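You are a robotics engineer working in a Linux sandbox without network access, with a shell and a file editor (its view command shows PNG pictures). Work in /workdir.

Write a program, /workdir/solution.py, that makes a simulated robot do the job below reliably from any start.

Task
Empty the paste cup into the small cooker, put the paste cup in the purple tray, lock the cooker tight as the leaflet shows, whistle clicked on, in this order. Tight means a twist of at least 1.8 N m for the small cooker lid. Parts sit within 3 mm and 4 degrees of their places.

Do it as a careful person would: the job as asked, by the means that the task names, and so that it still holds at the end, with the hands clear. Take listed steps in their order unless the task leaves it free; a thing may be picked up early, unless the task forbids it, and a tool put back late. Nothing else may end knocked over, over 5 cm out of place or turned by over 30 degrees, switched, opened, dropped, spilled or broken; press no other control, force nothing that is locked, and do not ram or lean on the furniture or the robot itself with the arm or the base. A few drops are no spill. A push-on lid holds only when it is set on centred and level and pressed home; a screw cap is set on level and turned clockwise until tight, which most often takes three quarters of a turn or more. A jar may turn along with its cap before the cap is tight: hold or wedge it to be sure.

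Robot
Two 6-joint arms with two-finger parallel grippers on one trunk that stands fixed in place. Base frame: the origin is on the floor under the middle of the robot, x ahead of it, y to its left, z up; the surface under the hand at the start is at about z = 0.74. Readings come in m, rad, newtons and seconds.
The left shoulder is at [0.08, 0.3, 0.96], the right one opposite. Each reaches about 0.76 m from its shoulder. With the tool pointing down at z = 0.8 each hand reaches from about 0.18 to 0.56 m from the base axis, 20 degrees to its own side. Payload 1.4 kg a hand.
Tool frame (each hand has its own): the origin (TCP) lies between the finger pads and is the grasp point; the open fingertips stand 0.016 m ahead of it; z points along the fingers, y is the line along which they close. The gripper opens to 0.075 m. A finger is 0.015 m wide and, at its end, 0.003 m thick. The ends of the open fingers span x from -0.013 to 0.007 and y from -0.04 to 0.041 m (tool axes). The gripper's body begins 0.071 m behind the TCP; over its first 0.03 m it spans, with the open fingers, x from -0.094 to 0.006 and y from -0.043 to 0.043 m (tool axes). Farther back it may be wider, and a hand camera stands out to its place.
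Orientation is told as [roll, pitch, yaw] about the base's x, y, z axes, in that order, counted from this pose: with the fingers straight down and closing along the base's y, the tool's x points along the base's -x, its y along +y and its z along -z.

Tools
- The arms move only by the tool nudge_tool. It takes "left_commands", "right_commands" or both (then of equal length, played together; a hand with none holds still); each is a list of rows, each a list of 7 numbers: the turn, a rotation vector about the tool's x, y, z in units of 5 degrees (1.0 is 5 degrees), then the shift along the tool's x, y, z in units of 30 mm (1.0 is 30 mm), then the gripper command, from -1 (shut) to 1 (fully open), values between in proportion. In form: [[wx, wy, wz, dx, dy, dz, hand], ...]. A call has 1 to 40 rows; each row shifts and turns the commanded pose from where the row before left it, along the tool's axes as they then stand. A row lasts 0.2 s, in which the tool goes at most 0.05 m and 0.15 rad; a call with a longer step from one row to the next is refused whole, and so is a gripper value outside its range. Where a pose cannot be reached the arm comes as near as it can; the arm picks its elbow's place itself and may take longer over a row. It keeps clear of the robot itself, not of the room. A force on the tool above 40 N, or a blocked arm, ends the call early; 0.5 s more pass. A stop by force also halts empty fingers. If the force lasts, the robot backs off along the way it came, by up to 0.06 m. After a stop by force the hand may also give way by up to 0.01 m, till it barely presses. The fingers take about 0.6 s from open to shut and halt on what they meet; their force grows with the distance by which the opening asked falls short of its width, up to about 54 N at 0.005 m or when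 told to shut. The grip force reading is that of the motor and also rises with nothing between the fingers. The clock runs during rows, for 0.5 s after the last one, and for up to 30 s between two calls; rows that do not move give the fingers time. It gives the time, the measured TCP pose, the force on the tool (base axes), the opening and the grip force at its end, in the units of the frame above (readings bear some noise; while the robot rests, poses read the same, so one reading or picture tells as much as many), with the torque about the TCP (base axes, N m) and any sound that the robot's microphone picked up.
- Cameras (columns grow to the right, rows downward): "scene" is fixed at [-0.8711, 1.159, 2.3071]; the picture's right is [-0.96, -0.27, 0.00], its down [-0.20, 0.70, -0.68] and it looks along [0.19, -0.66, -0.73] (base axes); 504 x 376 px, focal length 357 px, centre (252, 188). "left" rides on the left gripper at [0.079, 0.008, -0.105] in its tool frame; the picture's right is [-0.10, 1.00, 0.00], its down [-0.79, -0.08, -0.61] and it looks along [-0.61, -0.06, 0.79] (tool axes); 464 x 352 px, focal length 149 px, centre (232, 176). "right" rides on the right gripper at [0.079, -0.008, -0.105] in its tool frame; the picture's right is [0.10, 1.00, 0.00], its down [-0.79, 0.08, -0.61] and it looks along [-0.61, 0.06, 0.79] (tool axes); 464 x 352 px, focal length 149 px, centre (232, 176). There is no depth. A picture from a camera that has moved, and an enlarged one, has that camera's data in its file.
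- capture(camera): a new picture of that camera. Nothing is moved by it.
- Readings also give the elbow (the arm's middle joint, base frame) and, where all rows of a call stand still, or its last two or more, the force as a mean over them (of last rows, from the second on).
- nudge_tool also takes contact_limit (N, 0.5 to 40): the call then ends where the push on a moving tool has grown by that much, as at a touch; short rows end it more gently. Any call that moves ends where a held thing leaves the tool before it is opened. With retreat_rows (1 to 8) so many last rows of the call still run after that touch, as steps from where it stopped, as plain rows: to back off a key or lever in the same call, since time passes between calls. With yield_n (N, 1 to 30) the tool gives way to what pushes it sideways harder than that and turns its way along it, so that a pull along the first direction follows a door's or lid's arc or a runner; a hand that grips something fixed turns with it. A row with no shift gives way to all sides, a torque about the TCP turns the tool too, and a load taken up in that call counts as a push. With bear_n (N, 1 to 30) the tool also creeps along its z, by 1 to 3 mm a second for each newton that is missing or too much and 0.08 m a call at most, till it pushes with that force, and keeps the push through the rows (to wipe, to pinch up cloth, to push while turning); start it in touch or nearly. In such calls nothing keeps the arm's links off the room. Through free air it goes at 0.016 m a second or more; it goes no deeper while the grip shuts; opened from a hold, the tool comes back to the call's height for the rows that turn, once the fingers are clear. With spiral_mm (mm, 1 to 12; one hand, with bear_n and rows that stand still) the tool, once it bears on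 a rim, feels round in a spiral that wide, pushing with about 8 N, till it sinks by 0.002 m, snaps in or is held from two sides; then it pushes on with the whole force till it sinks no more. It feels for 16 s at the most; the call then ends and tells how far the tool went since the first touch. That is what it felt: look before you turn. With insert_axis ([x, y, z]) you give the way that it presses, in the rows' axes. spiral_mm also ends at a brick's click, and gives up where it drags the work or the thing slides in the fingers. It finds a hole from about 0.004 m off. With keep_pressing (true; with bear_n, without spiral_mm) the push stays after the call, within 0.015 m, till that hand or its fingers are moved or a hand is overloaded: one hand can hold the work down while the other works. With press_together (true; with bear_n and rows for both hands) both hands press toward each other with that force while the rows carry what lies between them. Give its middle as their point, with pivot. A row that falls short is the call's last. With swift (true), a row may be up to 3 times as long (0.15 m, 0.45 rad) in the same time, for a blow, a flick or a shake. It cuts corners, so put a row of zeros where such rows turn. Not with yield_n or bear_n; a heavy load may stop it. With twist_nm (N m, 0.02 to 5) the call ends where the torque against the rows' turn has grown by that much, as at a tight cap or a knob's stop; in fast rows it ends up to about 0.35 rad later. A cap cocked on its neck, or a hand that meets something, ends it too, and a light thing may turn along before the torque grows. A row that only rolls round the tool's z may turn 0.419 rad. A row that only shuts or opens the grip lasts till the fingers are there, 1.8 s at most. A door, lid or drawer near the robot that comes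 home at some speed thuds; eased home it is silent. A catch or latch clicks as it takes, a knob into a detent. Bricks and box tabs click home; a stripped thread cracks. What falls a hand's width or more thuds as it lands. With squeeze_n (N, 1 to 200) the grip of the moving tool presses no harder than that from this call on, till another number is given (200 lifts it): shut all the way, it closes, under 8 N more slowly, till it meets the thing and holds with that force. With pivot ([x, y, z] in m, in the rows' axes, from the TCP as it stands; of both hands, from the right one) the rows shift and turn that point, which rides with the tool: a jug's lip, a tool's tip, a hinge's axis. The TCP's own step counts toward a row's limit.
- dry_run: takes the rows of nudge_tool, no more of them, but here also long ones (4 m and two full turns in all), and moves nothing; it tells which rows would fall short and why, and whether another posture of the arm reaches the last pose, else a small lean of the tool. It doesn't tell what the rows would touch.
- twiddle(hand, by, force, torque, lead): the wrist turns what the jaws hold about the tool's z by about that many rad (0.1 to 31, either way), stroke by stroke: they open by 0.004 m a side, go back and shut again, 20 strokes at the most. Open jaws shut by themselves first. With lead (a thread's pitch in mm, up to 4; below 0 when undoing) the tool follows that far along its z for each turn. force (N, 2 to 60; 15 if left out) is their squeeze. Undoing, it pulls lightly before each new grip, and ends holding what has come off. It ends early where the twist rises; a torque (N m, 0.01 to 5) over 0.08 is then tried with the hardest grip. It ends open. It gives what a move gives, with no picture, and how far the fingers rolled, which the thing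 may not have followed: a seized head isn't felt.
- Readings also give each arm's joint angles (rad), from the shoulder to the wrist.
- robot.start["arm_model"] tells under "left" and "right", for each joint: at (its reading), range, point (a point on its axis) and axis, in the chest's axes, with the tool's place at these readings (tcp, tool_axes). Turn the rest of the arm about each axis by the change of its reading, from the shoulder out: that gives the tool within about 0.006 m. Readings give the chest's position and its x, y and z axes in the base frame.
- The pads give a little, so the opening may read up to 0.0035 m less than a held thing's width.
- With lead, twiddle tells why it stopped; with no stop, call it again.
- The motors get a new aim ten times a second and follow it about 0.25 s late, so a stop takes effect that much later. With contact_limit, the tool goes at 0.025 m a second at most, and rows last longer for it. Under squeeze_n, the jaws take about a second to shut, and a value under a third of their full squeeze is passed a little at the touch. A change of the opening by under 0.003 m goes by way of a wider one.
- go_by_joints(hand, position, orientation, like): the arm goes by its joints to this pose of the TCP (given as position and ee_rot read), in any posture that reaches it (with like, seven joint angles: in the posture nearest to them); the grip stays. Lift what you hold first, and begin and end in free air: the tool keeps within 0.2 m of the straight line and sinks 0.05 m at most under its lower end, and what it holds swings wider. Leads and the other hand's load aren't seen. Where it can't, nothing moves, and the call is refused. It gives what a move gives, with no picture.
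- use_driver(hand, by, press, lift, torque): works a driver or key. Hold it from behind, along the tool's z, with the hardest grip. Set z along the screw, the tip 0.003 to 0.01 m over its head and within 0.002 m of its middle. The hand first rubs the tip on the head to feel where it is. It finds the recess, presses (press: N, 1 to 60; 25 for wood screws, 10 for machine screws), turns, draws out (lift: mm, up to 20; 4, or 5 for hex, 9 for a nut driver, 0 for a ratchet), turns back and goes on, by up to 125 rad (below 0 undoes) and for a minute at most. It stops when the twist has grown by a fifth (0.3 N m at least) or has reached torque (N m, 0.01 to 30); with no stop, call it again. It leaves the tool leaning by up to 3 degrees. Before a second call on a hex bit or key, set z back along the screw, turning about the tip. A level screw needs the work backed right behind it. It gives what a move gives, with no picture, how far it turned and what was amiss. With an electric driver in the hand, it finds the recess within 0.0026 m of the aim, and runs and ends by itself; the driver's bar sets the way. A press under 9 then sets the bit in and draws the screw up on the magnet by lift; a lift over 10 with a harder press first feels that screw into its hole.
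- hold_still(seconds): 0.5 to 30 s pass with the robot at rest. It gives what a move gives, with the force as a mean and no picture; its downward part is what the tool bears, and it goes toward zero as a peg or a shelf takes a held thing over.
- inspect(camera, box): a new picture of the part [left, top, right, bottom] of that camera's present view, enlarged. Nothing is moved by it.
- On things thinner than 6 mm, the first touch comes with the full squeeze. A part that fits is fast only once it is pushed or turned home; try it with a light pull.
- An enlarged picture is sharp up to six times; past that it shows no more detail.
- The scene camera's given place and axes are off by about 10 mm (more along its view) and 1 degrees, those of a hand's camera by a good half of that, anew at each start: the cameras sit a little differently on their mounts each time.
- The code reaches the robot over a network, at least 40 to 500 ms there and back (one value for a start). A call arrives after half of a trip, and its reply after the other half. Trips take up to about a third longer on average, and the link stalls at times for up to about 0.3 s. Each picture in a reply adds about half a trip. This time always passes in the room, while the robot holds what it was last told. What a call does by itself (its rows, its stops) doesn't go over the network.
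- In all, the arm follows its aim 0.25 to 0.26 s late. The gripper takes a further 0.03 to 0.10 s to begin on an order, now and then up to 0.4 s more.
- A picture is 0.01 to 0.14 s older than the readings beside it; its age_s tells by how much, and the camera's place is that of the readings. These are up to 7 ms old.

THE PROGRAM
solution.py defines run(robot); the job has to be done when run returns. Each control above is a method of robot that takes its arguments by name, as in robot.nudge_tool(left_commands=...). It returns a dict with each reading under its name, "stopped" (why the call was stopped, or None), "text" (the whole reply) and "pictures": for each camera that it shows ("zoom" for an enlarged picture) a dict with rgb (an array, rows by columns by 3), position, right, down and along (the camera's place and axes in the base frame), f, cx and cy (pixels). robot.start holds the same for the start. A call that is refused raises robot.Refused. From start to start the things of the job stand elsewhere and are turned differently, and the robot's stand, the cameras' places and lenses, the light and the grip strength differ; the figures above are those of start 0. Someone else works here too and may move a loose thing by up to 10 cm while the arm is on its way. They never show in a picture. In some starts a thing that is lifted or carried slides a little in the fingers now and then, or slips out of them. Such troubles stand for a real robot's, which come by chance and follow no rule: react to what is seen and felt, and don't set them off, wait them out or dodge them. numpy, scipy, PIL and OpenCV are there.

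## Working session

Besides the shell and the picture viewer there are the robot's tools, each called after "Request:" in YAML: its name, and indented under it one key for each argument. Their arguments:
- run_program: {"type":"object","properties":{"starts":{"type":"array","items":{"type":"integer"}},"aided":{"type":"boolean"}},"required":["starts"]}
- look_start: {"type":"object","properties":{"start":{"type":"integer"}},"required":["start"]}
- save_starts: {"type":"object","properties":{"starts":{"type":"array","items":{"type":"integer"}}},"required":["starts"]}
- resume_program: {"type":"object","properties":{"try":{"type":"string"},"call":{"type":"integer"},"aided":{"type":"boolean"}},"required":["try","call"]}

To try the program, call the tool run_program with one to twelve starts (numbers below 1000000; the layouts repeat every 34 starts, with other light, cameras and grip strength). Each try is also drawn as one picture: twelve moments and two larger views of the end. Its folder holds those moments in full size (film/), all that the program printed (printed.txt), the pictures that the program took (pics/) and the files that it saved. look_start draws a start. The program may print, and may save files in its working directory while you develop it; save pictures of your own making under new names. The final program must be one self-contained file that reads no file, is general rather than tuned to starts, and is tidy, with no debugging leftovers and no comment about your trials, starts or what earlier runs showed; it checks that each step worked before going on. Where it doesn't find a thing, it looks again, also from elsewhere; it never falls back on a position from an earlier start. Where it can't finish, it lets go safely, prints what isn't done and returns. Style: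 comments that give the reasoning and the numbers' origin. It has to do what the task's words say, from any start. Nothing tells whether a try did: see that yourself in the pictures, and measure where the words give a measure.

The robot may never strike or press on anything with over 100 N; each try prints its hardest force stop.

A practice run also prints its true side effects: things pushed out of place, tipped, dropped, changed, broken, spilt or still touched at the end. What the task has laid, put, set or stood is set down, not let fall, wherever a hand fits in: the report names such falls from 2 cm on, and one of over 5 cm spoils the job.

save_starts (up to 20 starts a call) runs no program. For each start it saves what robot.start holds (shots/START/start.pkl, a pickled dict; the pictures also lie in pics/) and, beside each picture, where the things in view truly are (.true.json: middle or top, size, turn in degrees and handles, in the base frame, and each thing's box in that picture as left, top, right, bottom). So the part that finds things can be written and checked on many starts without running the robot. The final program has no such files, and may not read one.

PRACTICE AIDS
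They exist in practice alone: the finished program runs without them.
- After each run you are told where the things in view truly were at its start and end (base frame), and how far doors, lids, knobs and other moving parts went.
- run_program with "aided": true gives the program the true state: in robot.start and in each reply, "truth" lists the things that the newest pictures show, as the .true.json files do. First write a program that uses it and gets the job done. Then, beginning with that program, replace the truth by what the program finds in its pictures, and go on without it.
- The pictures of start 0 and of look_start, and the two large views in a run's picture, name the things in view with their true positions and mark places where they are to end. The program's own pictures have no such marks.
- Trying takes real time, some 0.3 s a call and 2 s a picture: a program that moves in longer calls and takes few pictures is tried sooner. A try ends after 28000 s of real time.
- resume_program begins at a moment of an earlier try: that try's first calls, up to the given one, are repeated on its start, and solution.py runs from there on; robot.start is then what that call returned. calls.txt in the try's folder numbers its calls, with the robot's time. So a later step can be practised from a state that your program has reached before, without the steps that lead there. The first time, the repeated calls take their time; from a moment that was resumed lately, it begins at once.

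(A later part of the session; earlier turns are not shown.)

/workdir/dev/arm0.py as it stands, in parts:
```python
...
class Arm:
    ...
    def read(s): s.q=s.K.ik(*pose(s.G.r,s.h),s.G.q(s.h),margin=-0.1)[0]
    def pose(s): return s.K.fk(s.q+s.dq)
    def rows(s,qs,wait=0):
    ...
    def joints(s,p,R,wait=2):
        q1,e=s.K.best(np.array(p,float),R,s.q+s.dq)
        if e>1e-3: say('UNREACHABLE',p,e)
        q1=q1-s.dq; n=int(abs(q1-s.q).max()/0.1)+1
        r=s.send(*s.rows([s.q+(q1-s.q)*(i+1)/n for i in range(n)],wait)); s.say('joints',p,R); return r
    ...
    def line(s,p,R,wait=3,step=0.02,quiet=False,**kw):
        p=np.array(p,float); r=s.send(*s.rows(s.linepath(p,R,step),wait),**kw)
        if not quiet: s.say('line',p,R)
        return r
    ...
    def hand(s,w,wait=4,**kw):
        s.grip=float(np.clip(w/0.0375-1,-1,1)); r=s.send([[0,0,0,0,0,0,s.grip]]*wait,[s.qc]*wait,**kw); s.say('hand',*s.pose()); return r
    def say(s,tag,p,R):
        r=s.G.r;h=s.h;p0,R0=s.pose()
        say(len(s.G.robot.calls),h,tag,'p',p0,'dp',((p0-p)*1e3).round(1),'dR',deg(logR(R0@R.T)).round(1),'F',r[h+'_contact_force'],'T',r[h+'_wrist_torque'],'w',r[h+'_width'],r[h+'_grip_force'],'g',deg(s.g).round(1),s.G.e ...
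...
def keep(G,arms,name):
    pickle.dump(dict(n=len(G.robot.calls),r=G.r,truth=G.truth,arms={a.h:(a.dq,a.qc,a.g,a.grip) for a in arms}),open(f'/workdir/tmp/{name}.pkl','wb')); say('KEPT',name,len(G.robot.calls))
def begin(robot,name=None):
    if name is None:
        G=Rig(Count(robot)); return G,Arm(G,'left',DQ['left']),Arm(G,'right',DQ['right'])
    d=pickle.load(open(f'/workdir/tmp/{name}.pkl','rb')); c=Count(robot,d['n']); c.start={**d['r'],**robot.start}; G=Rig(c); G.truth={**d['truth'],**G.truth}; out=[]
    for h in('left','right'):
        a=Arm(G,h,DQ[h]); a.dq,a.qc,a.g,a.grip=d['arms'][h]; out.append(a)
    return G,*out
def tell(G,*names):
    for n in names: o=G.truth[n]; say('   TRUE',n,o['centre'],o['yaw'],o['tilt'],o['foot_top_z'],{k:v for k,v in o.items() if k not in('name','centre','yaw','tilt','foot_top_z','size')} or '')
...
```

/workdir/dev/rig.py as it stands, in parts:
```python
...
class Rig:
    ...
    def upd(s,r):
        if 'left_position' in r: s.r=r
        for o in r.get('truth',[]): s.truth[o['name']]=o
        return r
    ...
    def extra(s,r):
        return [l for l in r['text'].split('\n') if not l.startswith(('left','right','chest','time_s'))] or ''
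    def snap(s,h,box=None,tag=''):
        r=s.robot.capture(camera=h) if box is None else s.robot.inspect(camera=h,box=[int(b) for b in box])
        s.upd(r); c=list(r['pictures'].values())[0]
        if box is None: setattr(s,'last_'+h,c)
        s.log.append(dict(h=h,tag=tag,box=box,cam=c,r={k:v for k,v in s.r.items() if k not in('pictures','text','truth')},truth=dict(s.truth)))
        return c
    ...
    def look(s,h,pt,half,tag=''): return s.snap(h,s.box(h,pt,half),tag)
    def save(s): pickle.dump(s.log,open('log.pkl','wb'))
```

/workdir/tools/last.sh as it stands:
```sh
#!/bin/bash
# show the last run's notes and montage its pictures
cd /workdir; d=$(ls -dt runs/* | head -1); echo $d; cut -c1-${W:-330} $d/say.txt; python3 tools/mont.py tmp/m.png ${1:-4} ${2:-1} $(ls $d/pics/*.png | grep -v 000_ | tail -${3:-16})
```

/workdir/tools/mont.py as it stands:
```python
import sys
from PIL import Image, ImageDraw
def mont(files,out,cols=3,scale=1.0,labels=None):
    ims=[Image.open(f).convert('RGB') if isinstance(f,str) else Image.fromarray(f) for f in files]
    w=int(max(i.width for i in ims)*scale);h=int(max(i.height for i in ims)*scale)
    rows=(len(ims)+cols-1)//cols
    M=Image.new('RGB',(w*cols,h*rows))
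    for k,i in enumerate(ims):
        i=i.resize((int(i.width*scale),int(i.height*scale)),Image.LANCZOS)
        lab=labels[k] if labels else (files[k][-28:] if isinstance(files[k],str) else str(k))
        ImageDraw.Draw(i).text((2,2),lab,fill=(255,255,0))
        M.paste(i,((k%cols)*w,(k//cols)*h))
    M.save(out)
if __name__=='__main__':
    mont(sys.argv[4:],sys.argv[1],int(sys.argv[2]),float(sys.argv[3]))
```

View /workdir/tmp/m.png

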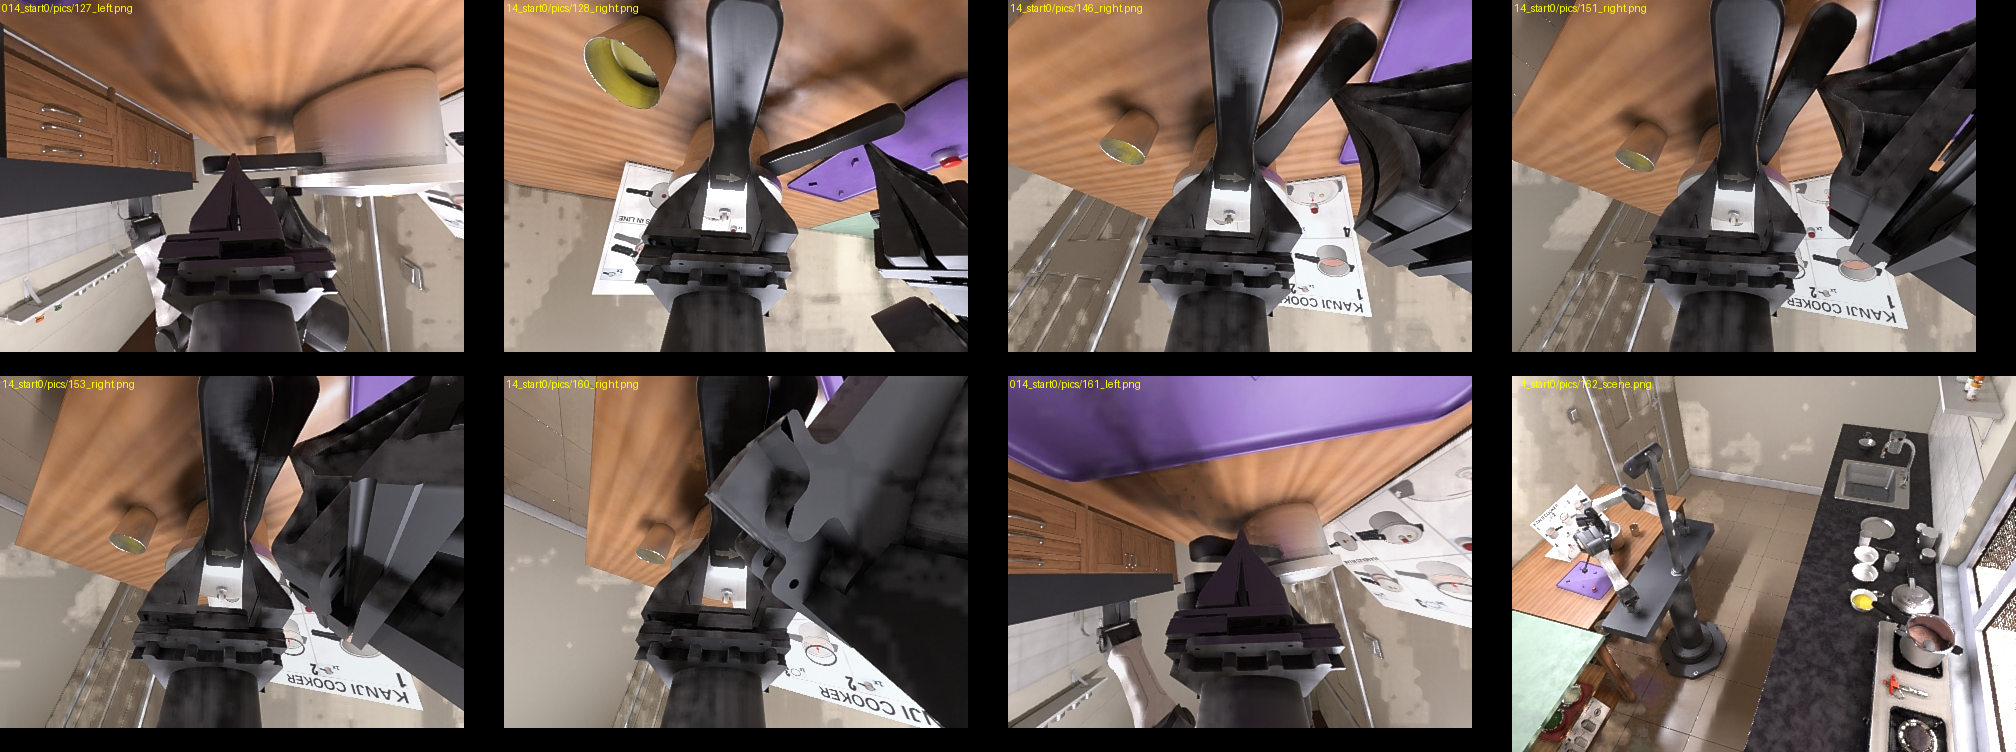

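```bash
cd /workdir && cat >> dev/arm0.py <<'EOF'
KP=np.array([80,80,80,10,10,10.])
def u(a): return np.array([np.cos(rad(a)),np.sin(rad(a)),0])
def both(G,arms,qcs,n=4,wait=4,**kw):
    cmd={}
    for a,qc in zip(arms,qcs):
        P=[a.K.fk(a.qc+(qc-a.qc)*i/n) for i in range(n+1)]
        cmd[a.h+'_commands']=[rows(*x,*y,a.grip,n=1)[0] for x,y in zip(P,P[1:])]+[[0,0,0,0,0,0,a.grip]]*wait; a.qc=qc
    r=G.upd(G.robot.nudge_tool(**cmd,**kw))
    for a in arms: a.read()
    return r
def motor(a):
    r=a.G.r; W=np.r_[r.get(a.h+'_mean force',r[a.h+'_contact_force']),r[a.h+'_wrist_torque']]
    return -a.K.fk(a.q,True)[2].T@W
def sync(a,q=None):
    q=a.q if q is None else q; p,R=a.K.fk(q)
    r=a.G.upd(a.G.robot.go_by_joints(hand=a.h,position=p.tolist(),orientation=Rot.from_matrix(R@D).as_euler('xyz').tolist(),like=np.insert(q,2,0).tolist())); a.read(); a.qc=q.copy(); a.g=np.zeros(6)
    say('sync',a.h,'t',r['time_s'],'qc-q',deg(a.qc-a.q).round(2),'tau/kp',deg(motor(a)/KP).round(2),a.G.extra(r))
EOF
cat > solution.py <<'EOF'
import sys; sys.path.insert(0,'/workdir/dev')
from arm0 import *
def potax(G): b=G.truth['small cooker']; return (np.array(b['centre'])-0.0575*u(b['yaw']))*[1,1,0]
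def rel(G):
    a,b=G.truth['small cooker lid'],G.truth['small cooker']; ax=potax(G); r=G.r; t=[]
    for h in('right','left'):
        F=np.array(r.get(h+'_mean force',r[h+'_contact_force'])); t.append(np.cross(np.array(r[h+'_position'])-ax,F)[2]+r[h+'_wrist_torque'][2])
    say('   lid',a['yaw'],a['tilt'],a['foot_top_z'],'pot',b['yaw'],b['tilt'],'rel',(a['yaw']-b['yaw']+180)%360-180,'axis',ax[:2],'torque R,L',np.round(t,2),r['right_contact_force'],r['left_contact_force'],G.extra(r))
def run(robot):
    G,L,R=begin(robot,'l2'); LID='small cooker lid'
    pot=np.array([0.5588,-0.186,0.848])
    p0,O0=R.pose()
    for i in (1,2):
        Q=Rz(rad(-7*i)); r=R.line(pot+Q@(p0-pot)-[0,0,0.002],Q@O0,step=0.005)
    R.hand(0.06); R.line(R.pose()[0]+[0,0,0.08],R.pose()[1]); G.snap('right'); rel(G); sync(R); sync(L)
    ax=potax(G); ya=G.truth[LID]['yaw']%360; yb=G.truth['small cooker']['yaw']; tip=np.array([-0.006,0,0.015])
    OL=ori(-100,-58); OR=ori(60,-58)
    pL=ax+0.195*u(yb)+0.018*u(yb-90)+[0,0,0.810]; pR=ax+0.195*u(ya)+0.018*u(ya+90)+[0,0,0.862]
    L.hand(0); R.hand(0)
    for A,p,O,d in((L,pL,OL,u(yb-90)),(R,pR,OR,u(ya+90))):
        A.joints(p-O@tip+0.03*d+[0,0,0.10],O); A.line(p-O@tip+0.03*d,O); A.line(p-O@tip,O); G.snap(A.h)
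    rel(G); keep(G,(L,R),'l4')
    for F in (2,3,4,5,6,7,8,9,10,11,12,13,14,15,16):
      for k in range(2):
        t=[A.pose()[0]+A.pose()[1]@tip for A in(L,R)]; ang=[deg(np.arctan2(*(x-ax)[1::-1]))%360 for x in t]
        d=(t[1]-t[0])*[1,1,0]; d/=np.linalg.norm(d); d=u((ang[0]+ang[1])/2+90)
        sh=(yb-5.3-ang[0]); qcs=[]
        for A,a,z,O,sg in((L,ang[0],0.81,OL,1),(R,ang[1],0.862,OR,-1)):
            p=ax+0.196*u(a+sh)+[0,0,z]; q,e=A.K.ik(p-O@tip,O,A.q+A.dq); q=q-A.dq; J=A.K.fk(q,True)[2]
            qcs.append(q+A.g+J.T@np.r_[sg*F*d,np.cross(O@tip,sg*F*d)]/KP)
        r=both(G,(L,R),qcs)
      G.snap('right'); say(F,'ang',np.round(ang,1),'z',t[0][2].round(3),t[1][2].round(3),'kpL',(motor(L)/(L.qc-L.q)).round(0),'kpR',(motor(R)/(R.qc-R.q)).round(0)); rel(G)
      if r['stopped'] or ang[1]-ang[0]<3: break
    G.snap('left'); G.snap('scene'); G.save()
EOF
```

```text
(no output)
```

Request:
resume_program:
  try: "runs/012_start0"
  call: 94
  aided: true

```text
start 0: the program ran to its end; ended at 235 s after 64 calls; force stops 0; side effects: kanji lid is still touched; kanji pot is still touched; picture: runs/015_start0/film.png
truly, at the start (base frame, m): paste cup middle [0.437, -0.315, 0.776], turned -90.0 degrees; small cooker middle [0.509, -0.157, 0.794], turned 150.0 degrees; kanji tray top [0.491, 0.119, 0.744], turned -93.0 degrees; gasket middle [0.546, 0.115, 0.757], turned -93.0 degrees; small cooker lid middle [0.468, -0.527, 0.765], turned -145.0 degrees; red-topped whistle middle [0.41, 0.184, 0.759], turned 87.0 degrees; purple tray middle [0.491, 0.119, 0.747], turned -93.0 degrees; leaflet middle [0.787, -0.185, 0.873], turned -90.0 degrees
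truly, at the end (base frame, m): paste cup middle [0.437, -0.315, 0.776], turned -90.0 degrees; small cooker middle [0.509, -0.156, 0.794], turned 144.0 degrees; kanji tray top [0.491, 0.119, 0.744], turned -93.0 degrees; small cooker lid middle [0.498, -0.159, 0.862], turned 153.0 degrees; red-topped whistle middle [0.41, 0.184, 0.759], turned 87.0 degrees; purple tray middle [0.491, 0.119, 0.747], turned -93.0 degrees; leaflet middle [0.787, -0.185, 0.873], turned -90.0 degrees
```

```bash
cd /workdir && W=260 tools/last.sh 4 1 20
```

```text
runs/015_start0
95 right line p [ 0.4537 -0.2013  0.8681] dp [-0.5 -0.6  1.3] dR [-0.2  0.   1.3] F [0.7, 0.0, 3.8] T [-0.12, 0.37, 0.19] w 0.0384 54.3 g [ 0.2  0.5  0.8 -4.7  0.2  1.3] 
96 right line p [ 0.4519 -0.1891  0.868 ] dp [-1.2 -1.3  1.3] dR [-0.2  0.1  0.3] F [-4.2, -1.5, 1.0] T [0.06, -0.46, 0.32] w 0.0384 54.1 g [ 0.2  0.8  0.8 -4.7  0.2  1.7] 
97 right hand p [ 0.4517 -0.1898  0.8686] dp [0. 0. 0.] dR [0. 0. 0.] F [-0.5, 0.4, -0.2] T [-0.01, 0.0, -0.01] w 0.0596 0.1 g [ 0.3  0.9  0.8 -4.7  0.2  1.9] 
98 right line p [ 0.4579 -0.1862  0.943 ] dp [ 6.2  3.7 -5.6] dR [ 0.5  0.6 -1.7] F [0.4, 0.0, -1.3] T [0.0, 0.01, 0.0] w 0.0596 0.1 g [ 0.3 -1.   0.8 -4.7  0.2  1.2] 
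   lid -179.0 0 [0.838, 0.888] pot 147.0 0 rel 34.0 axis [ 0.5582 -0.1893] torque R,L [0.04 0.  ] [0.4, 0.0, -1.3] [-0.9, 0.2, -0.8] 
sync right t 142.2 qc-q [ 0.05 -0.01 -0.08  0.09  0.02  0.04] tau/kp [ 0.59 -0.13 -0.01  0.58 -1.87  0.44] 
sync left t 143.0 qc-q [ 0.04 -0.01  0.   -0.02  0.03  0.04] tau/kp [-0.03 -0.1  -0.19 -0.71  0.25 -0.2 ] 
102 left hand p [0.4962 0.0675 0.8594] dp [0. 0. 0.] dR [0. 0. 0.] F [0.5, 0.3, -0.5] T [-0.01, 0.01, -0.02] w 0.0 38.1 g [0. 0. 0. 0. 0. 0.] 
103 right hand p [ 0.4581 -0.1867  0.9426] dp [0. 0. 0.] dR [0. 0. 0.] F [0.0, -0.7, -0.1] T [-0.01, -0.04, -0.02] w 0.0 41.5 g [0. 0. 0. 0. 0. 0.] 
104 left joints p [ 0.425  -0.024   0.9137] dp [1.4 3.2 0.8] dR [ 0.6 -0.4  0.4] F [-2.3, 0.5, -0.3] T [0.01, -0.03, 0.04] w 0.0 37.2 g [ 0.1  0.1  0.   0.  -0.6  0. ] 
105 left line p [ 0.4221 -0.0278  0.8104] dp [-1.5 -0.6 -2.5] dR [ 0.2  0.3 -0. ] F [-0.3, 0.8, 0.3] T [0.03, -0.05, 0.01] w 0.0 37.2 g [ 0.1  0.1  0.   0.  -0.7  0. ] 
106 left line p [ 0.4024 -0.054   0.8078] dp [-4.8 -1.6 -5.1] dR [-0.1  1.4 -0.8] F [3.0, -1.3, -1.2] T [-0.02, 0.01, 0.01] w 0.0 37.1 g [ 0.1 -0.7  0.3 -0.6  0.2  0. ] 
108 right joints p [ 0.355  -0.2553  0.9639] dp [-1.2 -0.8 -0.9] dR [-0.2  0.3 -0.4] F [1.0, -0.4, 1.5] T [0.0, 0.09, -0.03] w 0.0 41.9 g [ 0.   0.   0.   0.  -0.2 -0.1] 
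109 right line p [ 0.3546 -0.2539  0.8635] dp [-1.5  0.6 -1.4] dR [-0.2  0.4  0.3] F [0.2, -0.4, 0.6] T [-0.02, 0.05, -0.03] w 0.0 41.3 g [ 0.   0.   0.  -0.4 -0.4 -0.1] 
110 right line p [ 0.355  -0.2232  0.8653] dp [-0.6  1.3  0.5] dR [ 0.6 -0.4  0.2] F [1.5, -0.3, 0.0] T [0.02, 0.02, 0.02] w 0.0 42.1 g [ 0.   0.   0.  -0.4  0.1 -0.1] 
   lid -179.0 0 [0.838, 0.888] pot 147.0 0 rel 34.0 axis [ 0.5582 -0.1893] torque R,L [ 0.33 -0.17] [1.5, -0.3, 0.0] [1.5, -1.2, -1.2] 
KEPT l4 111
2 ang [143.3 184.6] z 0.806 0.862 kpL [126.  18.  -4.  -4. 185.  19.] kpR [ 52. -11.   7.  -0. 102.   4.]
   lid 179.0 0 [0.838, 0.888] pot 147.0 0 rel 32.0 axis [ 0.5582 -0.1883] torque R,L [ 0.73 -0.27] [-0.2, -4.1, 0.7] [2.4, 0.6, -1.7] 
3 ang [143.3 181.8] z 0.806 0.862 kpL [ 111.   18.   86.  -14.   34. -387.] kpR [ 79. -22.  56.  -3.  40. 350.]
   lid 176.0 0 [0.838, 0.888] pot 147.0 0 rel 29.0 axis [ 0.5582 -0.1883] torque R,L [ 0.94 -0.47] [-0.7, -5.0, 0.3] [2.0, 1.0, -1.2] 
4 ang [143.4 177.9] z 0.806 0.862 kpL [110.  27.  80.   2.  23. 130.] kpR [ 62. -10. -24.   2.  32.   8.]
   lid 172.0 0 [0.838, 0.888] pot 147.0 0 rel 25.0 axis [ 0.5582 -0.1883] torque R,L [ 1.18 -0.73] [-0.8, -5.3, 0.1] [1.0, 2.0, -2.1] 
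5 ang [143.4 174.1] z 0.806 0.862 kpL [   84.    42.   107.    14.    17. -5111.] kpR [  58.   16. -186.    5.   20.    4.]
   lid 169.0 0 [0.838, 0.888] pot 146.0 0 rel 23.0 axis [ 0.5577 -0.1892] torque R,L [ 1.25 -0.79] [-1.0, -5.1, 1.1] [3.0, 2.9, -2.2] 
6 ang [143.5 171.1] z 0.807 0.862 kpL [ 96.  33.  31.  -2.  16. 235.] kpR [ 62. 167. 177.   6.  14.   4.]
   lid 166.0 0 [0.837, 0.888] pot 146.0 0 rel 20.0 axis [ 0.5577 -0.1892] torque R,L [ 1.45 -1.09] [-1.4, -6.4, 0.0] [3.4, 2.8, -2.4] 
7 ang [143.5 169.2] z 0.807 0.862 kpL [ 90.  40.  56.   5.  15. 100.] kpR [ 51. -91. 110.   7.  13.   3.]
   lid 165.0 0 [0.837, 0.887] pot 146.0 0 rel 19.0 axis [ 0.5577 -0.1892] torque R,L [ 1.52 -1.17] [-3.8, -7.2, 0.6] [3.7, 3.9, -2.0] 
8 ang [143.6 167.3] z 0.807 0.863 kpL [ 79.  55. 136.  12.  13.  30.] kpR [  60. -203.   79.    9.   12.    1.]
   lid 163.0 0 [0.837, 0.887] pot 146.0 0 rel 17.0 axis [ 0.5577 -0.1892] torque R,L [ 1.66 -1.28] [-2.4, -7.9, 0.4] [3.7, 4.0, -2.9] 
9 ang [143.6 164.9] z 0.807 0.863 kpL [86. 51. 74. 13. 13. 47.] kpR [  50. -200.   67.   10.   11.    1.]
   lid 160.0 0 [0.837, 0.887] pot 146.0 0 rel 14.0 axis [ 0.5577 -0.1892] torque R,L [ 1.91 -1.57] [-4.4, -8.2, -0.5] [5.3, 5.9, -2.2] 
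10 ang [143.7 162.6] z 0.807 0.863 kpL [ 79.  49. 119.  10.  12.  14.] kpR [  57. -367.   59.   10.   13.    0.]
   lid 158.0 0 [0.837, 0.887] pot 146.0 0 rel 12.0 axis [ 0.5577 -0.1892] torque R,L [ 1.99 -1.59] [-4.1, -8.2, -0.5] [4.7, 5.7, -2.7] 
11 ang [143.9 160.1] z 0.808 0.863 kpL [79. 58. 73. 31. 11. 32.] kpR [  56. -298.   62.   10.   11.    1.]
   lid 155.0 0 [0.837, 0.887] pot 146.0 0 rel 9.0 axis [ 0.5577 -0.1892] torque R,L [ 1.93 -1.82] [-3.4, -7.9, -1.5] [5.6, 6.0, -3.4] 
12 ang [143.9 158.1] z 0.807 0.863 kpL [86.  2. 43. 31. 10. 23.] kpR [ 58. -51.  61.  11.  12.  -2.]
   lid 154.0 0 [0.837, 0.887] pot 146.0 0 rel 8.0 axis [ 0.5577 -0.1892] torque R,L [ 3.08 -2.31] [-8.0, -14.0, 1.2] [5.3, 10.5, -1.1] 
13 ang [143.3 157. ] z 0.807 0.863 kpL [86. 14. 80. 20. 11. 12.] kpR [ 68. -74.  64.  11.  10.  -6.]
   lid 153.0 0 [0.837, 0.887] pot 145.0 0 rel 8.0 axis [ 0.5571 -0.189 ] torque R,L [ 3.31 -2.71] [-8.7, -14.2, 2.0] [6.3, 10.8, 0.1] 
14 ang [143.  156.6] z 0.808 0.863 kpL [ 83.  41. 251.  12.  12.  12.] kpR [  57. -104.   70.   11.    9.   -6.]
   lid 153.0 0 [0.837, 0.887] pot 144.0 0 rel 9.0 axis [ 0.5565 -0.1898] torque R,L [ 3.48 -2.78] [-11.5, -13.4, 2.1] [7.6, 11.8, -2.8] 
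15 ang [143.  156.5] z 0.808 0.863 kpL [85. 38. 95.  7. 12. 16.] kpR [  64. -185.   69.   11.   11.    0.]
   lid 153.0 0 [0.837, 0.887] pot 144.0 0 rel 9.0 axis [ 0.5565 -0.1898] torque R,L [ 3.6 -3.1] [-10.3, -15.5, 2.2] [9.6, 13.0, -1.1] 
16 ang [143.  156.3] z 0.808 0.863 kpL [82. 26. 89. 13. 11. 14.] kpR [  69. -292.   69.   11.   12.   -2.]
   lid 153.0 0 [0.837, 0.887] pot 144.0 0 rel 9.0 axis [ 0.5555 -0.1898] torque R,L [ 3.81 -3.2 ] [-9.9, -15.7, 1.3] [8.3, 13.3, -1.4] 
```

```bash
cd /workdir && cat > solution.py <<'EOF'
import sys; sys.path.insert(0,'/workdir/dev')
from arm0 import *
LID='small cooker lid'; WH='red-topped whistle'
def potax(G): b=G.truth['small cooker']; return (np.array(b['centre'])-0.0575*u(b['yaw']))*[1,1,0]
def lidaxis(G):
    o=G.truth['small cooker lid']; return np.array(o['centre'])-0.0625*u(o['yaw']),o['yaw']
def rel(G):
    a,b=G.truth['small cooker lid'],G.truth['small cooker']; ax=potax(G); r=G.r; t=[]
    for h in('right','left'):
        F=np.array(r.get(h+'_mean force',r[h+'_contact_force'])); t.append(np.cross(np.array(r[h+'_position'])-ax,F)[2]+r[h+'_wrist_torque'][2])
    say('   lid',a['yaw'],a['tilt'],a['foot_top_z'],'pot',b['yaw'],b['tilt'],'rel',(a['yaw']-b['yaw']+180)%360-180,'axis',ax[:2],'torque R,L',np.round(t,2),G.extra(r))
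def run(robot):
    G,L,R=begin(robot,'l1'); sync(R)
    pot=np.array([0.5588,-0.186,0.848]); r=0.105
    a=186; O=ori(a-180,-20); p=pot+r*u(a)
    for z in(0.125,0.115,0.113):
        p[2]=0.772+z; R.line(p,O,quiet=True); R.line(p,O,quiet=True); G.snap('right'); tell(G,LID); p[:2]=(R.pose()[0]+pot-lidaxis(G)[0])[:2]
    p[2]-=0.03
    R.line(p,O,step=0.003,contact_limit=6); G.snap('right'); rel(G)
    p0,O0=R.pose()
    Q=Rz(rad(-10)); r=R.line(pot+Q@(p0-pot)-[0,0,0.002],Q@O0,step=0.005)
    R.hand(0.06); sync(R); R.line(R.pose()[0]+[0,0,0.08],R.pose()[1]); G.snap('right'); rel(G); sync(L)
    ax=potax(G); ya=G.truth[LID]['yaw']%360; yb=G.truth['small cooker']['yaw']; tip=np.array([-0.006,0,0.015])
    OL=ori(-100,-58); OR=ori(60,-58)
    pL=ax+0.195*u(yb)+0.018*u(yb-90)+[0,0,0.810]; pR=ax+0.195*u(ya)+0.018*u(ya+90)+[0,0,0.862]
    L.hand(0); R.hand(0)
    for A,p,O,d in((L,pL,OL,u(yb-90)),(R,pR,OR,u(ya+90))):
        A.joints(p-O@tip+0.03*d+[0,0,0.10],O); A.line(p-O@tip+0.03*d,O); A.line(p-O@tip,O); G.snap(A.h)
    rel(G)
    for F in (4,6,8,10,11,12,13,13,13,6,0):
      for k in range(1):
        t=[A.pose()[0]+A.pose()[1]@tip for A in(L,R)]; ang=[deg(np.arctan2(*(x-ax)[1::-1]))%360 for x in t]
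        d=u((ang[0]+ang[1])/2+90)
        sh=(yb-4-ang[0]); qcs=[]
        for A,a,z,O,sg in((L,ang[0],0.81,OL,1),(R,ang[1],0.862,OR,-1)):
            p=ax+0.196*u(a+sh)+[0,0,z]; q,e=A.K.ik(p-O@tip,O,A.q+A.dq); q=q-A.dq; J=A.K.fk(q,True)[2]
            qcs.append(q+A.g+J.T@np.r_[sg*F*d,np.cross(O@tip,sg*F*d)]/KP)
        r=both(G,(L,R),qcs)
      G.snap('right'); say(F,'ang',np.round(ang,1),'z',t[0][2].round(3),t[1][2].round(3)); rel(G)
    for A,O,sg in((L,OL,-1),(R,OR,1)):
        p=A.pose()[0]+sg*0.03*d; A.line(p,O); A.line(p+[0,0,0.14],O); sync(A)
    L.hand(0.075); R.hand(0.05); L.joints([0.33,0.42,0.98],ori(0,-30)); rel(G)
    w=np.array([0.41,0.184,0.764]); O=ori(50,-40); R.joints(w+[-.03,-.03,0.16],O); G.snap('right'); R.line(w+[0,0,0.04],O);R.line(w,O);R.line(w,O); G.look('right',w,0.04); R.hand(0); G.look('right',w,0.04); tell(G,WH)
    R.line(w+[-.03,-.03,0.17],O); G.look('right',R.pose()[0],0.04); tell(G,WH)
    ax=potax(G); O=ori(13,-40); p=ax+[0,0,0.93]; R.line(p,O); R.line(p,O); G.look('right',p,0.05); tell(G,WH); L.joints([0.48,0.0,0.92],ori(-60,-60)); G.look('left',p,0.05)
    keep(G,(L,R),'w1'); G.save()
EOF
```

```text
(no output)
```

Request:
resume_program:
  try: "runs/011_start0"
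  call: 82
  aided: true

```text
start 0: the program ran to its end; ended at 236 s after 74 calls; force stops 0; side effects: kanji whistle is still touched; picture: runs/016_start0/film.png
truly, at the start (base frame, m): paste cup middle [0.437, -0.315, 0.776], turned -90.0 degrees; small cooker middle [0.509, -0.157, 0.794], turned 150.0 degrees; kanji tray top [0.491, 0.119, 0.744], turned -93.0 degrees; gasket middle [0.546, 0.115, 0.757], turned -93.0 degrees; small cooker lid middle [0.468, -0.527, 0.765], turned -145.0 degrees; red-topped whistle middle [0.41, 0.184, 0.759], turned 87.0 degrees; purple tray middle [0.491, 0.119, 0.747], turned -93.0 degrees; leaflet middle [0.787, -0.185, 0.873], turned -90.0 degrees
truly, at the end (base frame, m): paste cup middle [0.437, -0.315, 0.776], turned -90.0 degrees; small cooker middle [0.504, -0.159, 0.794], turned 143.0 degrees; kanji tray top [0.491, 0.119, 0.744], turned -93.0 degrees; small cooker lid middle [0.5, -0.152, 0.862], turned 140.0 degrees; red-topped whistle middle [0.55, -0.19, 0.929], turned 49.0 degrees; purple tray middle [0.491, 0.119, 0.747], turned -93.0 degrees; leaflet middle [0.787, -0.185, 0.873], turned -90.0 degrees
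```

```bash
cd /workdir && W=200 tools/last.sh 4 1 8 | grep -v "line p\|hand p\|joints p"
```

```text
runs/016_start0
sync right t 120.6 qc-q [ 0.03  0.04 -0.14 -0.29 -0.03 -0.02] tau/kp [ 0.05 -0.93 -0.68 -0.89 -0.31  0.26] 
   TRUE small cooker lid [0.488, -0.196, 0.884] -175.0 1 [0.854, 0.913] 
   TRUE small cooker lid [0.497, -0.191, 0.877] -175.0 0 [0.851, 0.903] 
   TRUE small cooker lid [0.497, -0.191, 0.874] -175.0 0 [0.848, 0.901] 
   lid -175.0 1 [0.847, 0.9] pot 150.0 0 rel 35.0 axis [ 0.5588 -0.1857] torque R,L [0.15 0.11] ["stopped in row 5 (right hand): the force on the tool changed by as much as was asked; the commanded po
sync right t 138.0 qc-q [ 0.09  0.06 -0.09  0.08  0.13  0.09] tau/kp [ 0.06 -0.09 -0.19 -1.09 -0.15  0.11] 
   lid 177.0 0 [0.838, 0.888] pot 149.0 0 rel 28.0 axis [ 0.5573 -0.1866] torque R,L [ 0.03 -0.01] 
sync left t 141.3 qc-q [ 0.02 -0.03 -0.11 -0.06  0.04  0.01] tau/kp [-0.29 -0.26 -0.19 -0.58  0.26 -0.04] 
   lid 177.0 0 [0.838, 0.888] pot 149.0 0 rel 28.0 axis [ 0.5573 -0.1866] torque R,L [ 0.29 -0.1 ] 
4 ang [145.  181.5] z 0.81 0.862
   lid 176.0 0 [0.838, 0.888] pot 149.0 0 rel 27.0 axis [ 0.5573 -0.1866] torque R,L [ 0.37 -0.67] 
6 ang [145.4 180.6] z 0.81 0.863
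   lid 174.0 0 [0.838, 0.888] pot 150.0 0 rel 24.0 axis [ 0.5578 -0.1867] torque R,L [ 0.22 -0.68] 
8 ang [146.7 178. ] z 0.812 0.867
   lid 168.0 0 [0.838, 0.888] pot 152.0 0 rel 16.0 axis [ 0.5578 -0.187 ] torque R,L [ 0.54 -0.78] 
10 ang [148.2 171.7] z 0.813 0.876
   lid 162.0 0 [0.838, 0.888] pot 152.0 0 rel 10.0 axis [ 0.5578 -0.187 ] torque R,L [ 1.1  -1.14] 
11 ang [148.6 164.1] z 0.813 0.882
   lid 155.0 0 [0.837, 0.888] pot 152.0 0 rel 3.0 axis [ 0.5578 -0.187 ] torque R,L [ 1.58 -1.43] 
12 ang [148.7 156.7] z 0.813 0.882
   lid 149.0 0 [0.837, 0.887] pot 152.0 0 rel -3.0 axis [ 0.5578 -0.187 ] torque R,L [ 2.7  -1.94] 
13 ang [148.8 150.5] z 0.813 0.882
   lid 143.0 2 [0.832, 0.893] pot 146.0 2 rel -3.0 axis [ 0.5517 -0.1892] torque R,L [ 4.21 -3.48] 
13 ang [144.7 146. ] z 0.809 0.879
   lid 142.0 2 [0.831, 0.894] pot 145.0 2 rel -3.0 axis [ 0.5511 -0.19  ] torque R,L [ 4.29 -3.55] 
13 ang [144.4 145.6] z 0.809 0.878
   lid 142.0 2 [0.831, 0.894] pot 145.0 2 rel -3.0 axis [ 0.5511 -0.19  ] torque R,L [ 4.08 -3.45] 
6 ang [144.3 145.4] z 0.808 0.878
   lid 142.0 2 [0.831, 0.894] pot 145.0 2 rel -3.0 axis [ 0.5501 -0.19  ] torque R,L [ 2.57 -1.99] 
0 ang [143.4 145.6] z 0.807 0.877
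   lid 141.0 1 [0.835, 0.89] pot 144.0 1 rel -3.0 axis [ 0.5505 -0.1918] torque R,L [ 1.01 -0.76] 
sync left t 193.9 qc-q [ 0.06 -0.15  0.18 -0.24 -0.05  0.12] tau/kp [-0.08 -0.14 -0.2  -0.72 -0.08 -0.06] 
sync right t 199.4 qc-q [-0.09  0.03 -0.1   0.13 -0.1  -0.14] tau/kp [-0.18 -0.1  -0.14 -0.38  0.43 -0.08] 
   lid 140.0 0 [0.837, 0.887] pot 143.0 0 rel -3.0 axis [ 0.5499 -0.1936] torque R,L [ 0.02 -0.84] 
   TRUE red-topped whistle [0.409, 0.185, 0.76] 86.0 0 [0.744, 0.775] 
   TRUE red-topped whistle [0.378, 0.152, 0.916] 86.0 2 [0.9, 0.932] 
   TRUE red-topped whistle [0.549, -0.191, 0.928] 49.0 0 [0.913, 0.944] 
KEPT w1 156
```

View /workdir/tmp/m.png

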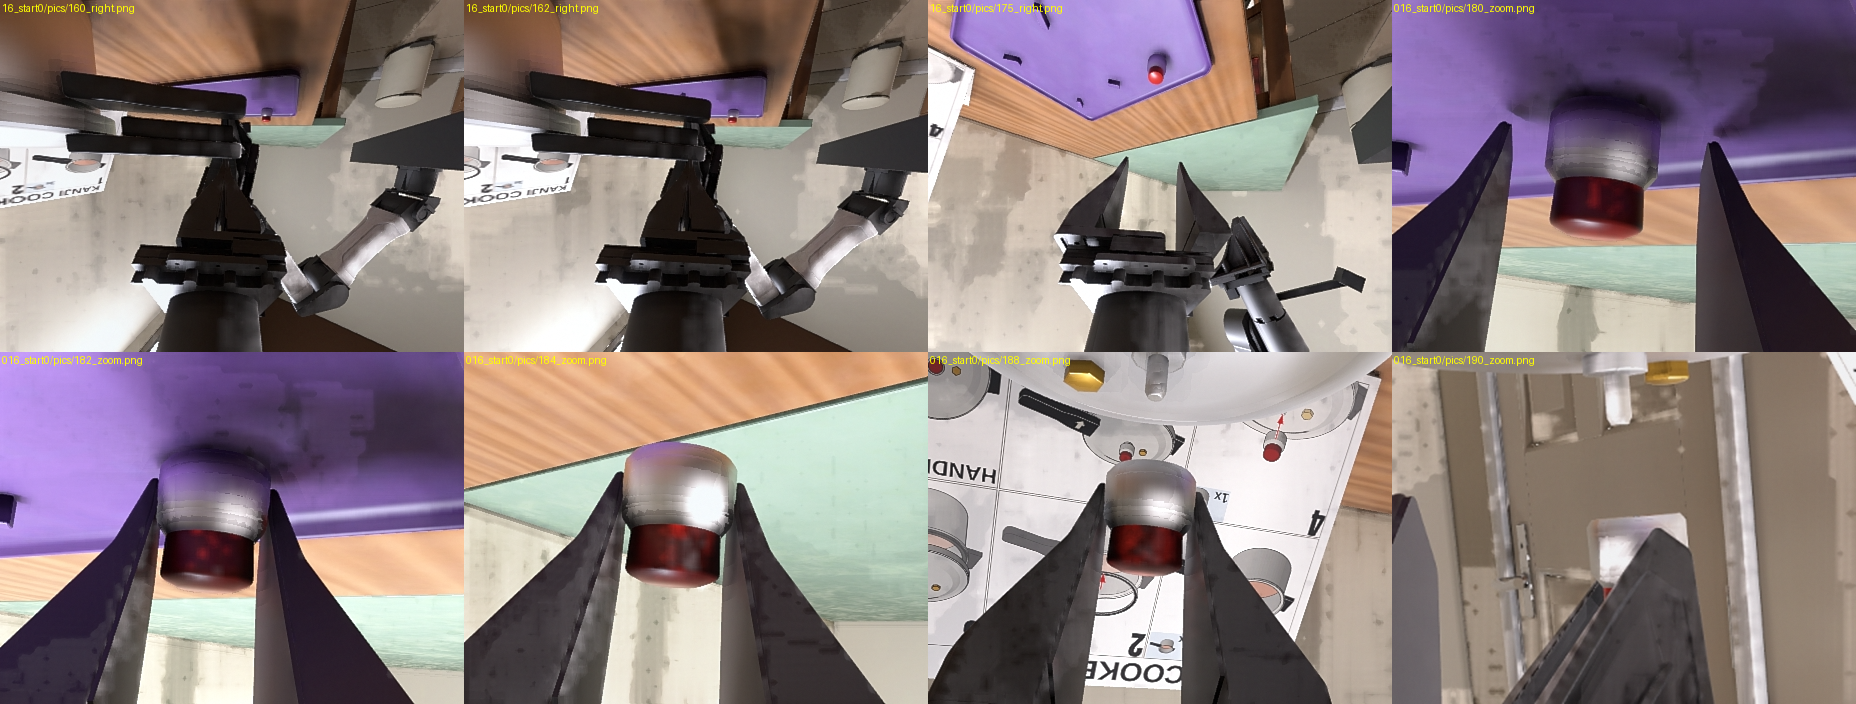

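```bash
cd /workdir && cat > solution.py <<'EOF'
import sys; sys.path.insert(0,'/workdir/dev')
from arm0 import *
LID='small cooker lid'; WH='red-topped whistle'
def potax(G): b=G.truth['small cooker']; return (np.array(b['centre'])-0.0575*u(b['yaw']))*[1,1,0]
def run(robot):
    G,L,R=begin(robot,'w1'); sync(R)
    ax=potax(G); O=ori(13,-40); p=R.pose()[0]; say(ax)
    for z in (0.915,0.908,0.906):
        p[2]=z; p[:2]=(R.pose()[0]+ax-G.truth[WH]['centre'])[:2]; R.line(p,O); R.line(p,O); G.look('right',p,0.04); tell(G,WH)
    G.look('left',p,0.04)
    keep(G,(L,R),'w2')
    q0=R.q.copy(); c0=R.qc.copy(); pp,OO=R.K.fk(q0)
    F=0;dz=0
    for i in range(16):
        if dz<0.014 and (R.K.fk(R.q)[0][2]-(pp[2]-dz))<0.003: dz+=0.003
        else: F+=2; dz=min(0.022,max(dz,pp[2]-R.K.fk(R.q)[0][2]+0.002))
        q,e=R.K.ik(pp-[0,0,dz],OO,R.q); J=R.K.fk(q,True)[2]
        r=both(G,(R,),[q+c0-q0+J.T@np.r_[0,0,-F,0,0,0]/KP],n=2); G.look('left',p,0.04)
        say(dz,F,((R.K.fk(R.q)[0]-pp)*1e3).round(1),r['right_mean force'],G.extra(r)); tell(G,WH)
    G.save()
EOF
```

```text
(no output)
```

Request:
resume_program:
  try: "runs/016_start0"
  call: 156
  aided: true

```text
start 0: the program ran to its end; ended at 280 s after 43 calls; force stops 0; side effects: kanji whistle is still touched; picture: runs/017_start0/film.png
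truly, at the start (base frame, m): paste cup middle [0.437, -0.315, 0.776], turned -90.0 degrees; small cooker middle [0.509, -0.157, 0.794], turned 150.0 degrees; kanji tray top [0.491, 0.119, 0.744], turned -93.0 degrees; gasket middle [0.546, 0.115, 0.757], turned -93.0 degrees; small cooker lid middle [0.468, -0.527, 0.765], turned -145.0 degrees; red-topped whistle middle [0.41, 0.184, 0.759], turned 87.0 degrees; purple tray middle [0.491, 0.119, 0.747], turned -93.0 degrees; leaflet middle [0.787, -0.185, 0.873], turned -90.0 degrees
truly, at the end (base frame, m): paste cup middle [0.437, -0.315, 0.776], turned -90.0 degrees; small cooker middle [0.505, -0.159, 0.794], turned 143.0 degrees; kanji tray top [0.491, 0.119, 0.744], turned -93.0 degrees; gasket middle [0.547, -0.193, 0.848], turned -131.0 degrees; small cooker lid middle [0.5, -0.151, 0.862], turned 140.0 degrees; red-topped whistle middle [0.548, -0.192, 0.89], turned 48.0 degrees; purple tray middle [0.491, 0.119, 0.747], turned -93.0 degrees; leaflet middle [0.787, -0.185, 0.873], turned -90.0 degrees
```

```bash
cd /workdir && W=200 tools/last.sh 5 0.8 20
```

```text
runs/017_start0
sync right t 235.4 qc-q [-0.04  0.01  0.04 -0.04 -0.06  0.06] tau/kp [-0.06 -0.35 -0.41 -1.61  0.08 -0.05] 
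[ 0.5499 -0.1936  0.    ]
158 right line p [ 0.5457 -0.1973  0.9111] dp [-4.8 -1.8 -3.9] dR [-0.2  1.1  0. ] F [0.3, -0.1, -0.8] T [0.0, 0.04, 0.0] w 0.0268 53.9 g [ 0.   0.   0.  -0.4  0.   0. ] 
159 right line p [ 0.5466 -0.1955  0.9111] dp [-3.9  0.  -3.9] dR [-0.2  0.9 -0. ] F [-2.9, -0.8, -0.5] T [0.01, 0.03, 0.03] w 0.0268 53.8 g [ 0.   0.  -0.1 -0.8  0.   0. ] 
   TRUE red-topped whistle [0.546, -0.194, 0.91] 48.0 1 [0.894, 0.925] 
161 right line p [ 0.5509 -0.196   0.9091] dp [ 0.4 -0.9  1.1] dR [ 0.1 -0.1 -0.1] F [-0.5, -0.4, 0.4] T [-0.03, 0.04, 0.0] w 0.0268 54.3 g [ 0.   0.  -0.1 -0.8  0.   0. ] 
162 right line p [ 0.5498 -0.1941  0.9071] dp [-0.7  1.  -0.9] dR [-0.1 -0.1  0.1] F [-0.2, -0.3, 0.5] T [0.01, 0.06, 0.02] w 0.0268 53.7 g [ 0.   0.  -0.1 -0.8  0.   0. ] 
   TRUE red-topped whistle [0.55, -0.193, 0.906] 48.0 0 [0.89, 0.922] 
164 right line p [ 0.5503 -0.1961  0.906 ] dp [ 0.6 -1.4 -0. ] dR [ 0.  -0.2 -0.1] F [0.5, 0.2, -0.1] T [-0.02, 0.01, 0.0] w 0.0268 54.0 g [ 0.   0.1 -0.1 -0.8  0.   0. ] 
165 right line p [ 0.5497 -0.1936  0.9055] dp [-0.   1.1 -0.5] dR [ 0.1 -0.1  0.1] F [-2.1, -0.8, -0.2] T [-0.02, 0.01, 0.01] w 0.0268 54.3 g [ 0.   0.1 -0.1 -0.8  0.   0. ] 
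   TRUE red-topped whistle [0.55, -0.193, 0.904] 48.0 0 [0.889, 0.92] 
KEPT w2 167
0.003 0 [-0.1 -0.  -1.9] [-1.46, -0.54, -0.42] 
   TRUE red-topped whistle [0.549, -0.193, 0.902] 48.0 0 [0.887, 0.918] 
0.006 0 [-0.3  0.3 -3.5] [-0.6, -0.62, 0.14] 
   TRUE red-topped whistle [0.549, -0.193, 0.901] 48.0 0 [0.885, 0.916] 
0.009000000000000001 0 [ 0.1  0.5 -3.7] [-0.67, -0.1, 1.19] 
   TRUE red-topped whistle [0.55, -0.193, 0.901] 48.0 0 [0.885, 0.916] 
0.009000000000000001 2 [ -1.4   1.1 -14.8] [0.03, 0.11, 0.25] ['heard: snap']
   TRUE red-topped whistle [0.548, -0.192, 0.89] 48.0 1 [0.874, 0.905] 
0.012 2 [ -1.4   1.3 -15. ] [-0.87, -0.79, 3.14] 
   TRUE red-topped whistle [0.548, -0.192, 0.89] 48.0 1 [0.874, 0.905] 
0.015 2 [ -1.4   1.4 -15.2] [-1.27, -0.77, 4.35] 
   TRUE red-topped whistle [0.548, -0.192, 0.89] 48.0 1 [0.874, 0.905] 
0.01720021372462055 4 [ -1.7   1.1 -15.6] [-2.28, -0.48, 8.74] 
   TRUE red-topped whistle [0.548, -0.192, 0.89] 48.0 0 [0.874, 0.905] 
0.017600634442943908 6 [ -2.1   1.3 -16.1] [-1.57, -0.84, 10.53] 
   TRUE red-topped whistle [0.548, -0.192, 0.89] 48.0 0 [0.874, 0.905] 
0.018101347082081665 8 [ -2.3   1.2 -16.8] [-1.84, -0.98, 12.75] 
   TRUE red-topped whistle [0.548, -0.192, 0.889] 48.0 0 [0.874, 0.905] 
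0.01880008617075657 10 [ -2.5   0.8 -17.4] [-2.43, -0.92, 14.71] 
   TRUE red-topped whistle [0.548, -0.192, 0.889] 48.0 0 [0.874, 0.905] 
0.019400095341205126 12 [ -2.7   0.3 -17.9] [-2.32, -0.87, 16.8] 
   TRUE red-topped whistle [0.548, -0.192, 0.889] 48.0 0 [0.874, 0.905] 
0.019900999380013218 14 [ -3.1  -0.3 -18.9] [-2.7, -0.85, 17.21] 
   TRUE red-topped whistle [0.548, -0.192, 0.889] 48.0 0 [0.874, 0.905] 
0.020901156378178687 16 [ -4.6   0.5 -19.9] [-3.35, -1.32, 20.05] 
   TRUE red-topped whistle [0.548, -0.192, 0.889] 48.0 0 [0.874, 0.905] 
0.02190031342966403 18 [ -5.8   0.4 -21.7] [-3.2, -0.87, 21.65] 
   TRUE red-topped whistle [0.548, -0.192, 0.889] 48.0 0 [0.874, 0.905] 
0.022 20 [ -7.   -0.7 -24.5] [-2.9, -0.85, 22.43] 
   TRUE red-topped whistle [0.548, -0.192, 0.889] 48.0 0 [0.874, 0.905] 
0.022 22 [ -1.6   0.3 -15.8] [-2.27, -1.16, 23.73] ['stops so far: 1', 'stopped in row 6 (right hand): the arm was blocked; the commanded pose is now the measured one']
   TRUE red-topped whistle [0.548, -0.192, 0.89] 48.0 0 [0.874, 0.905] 
```

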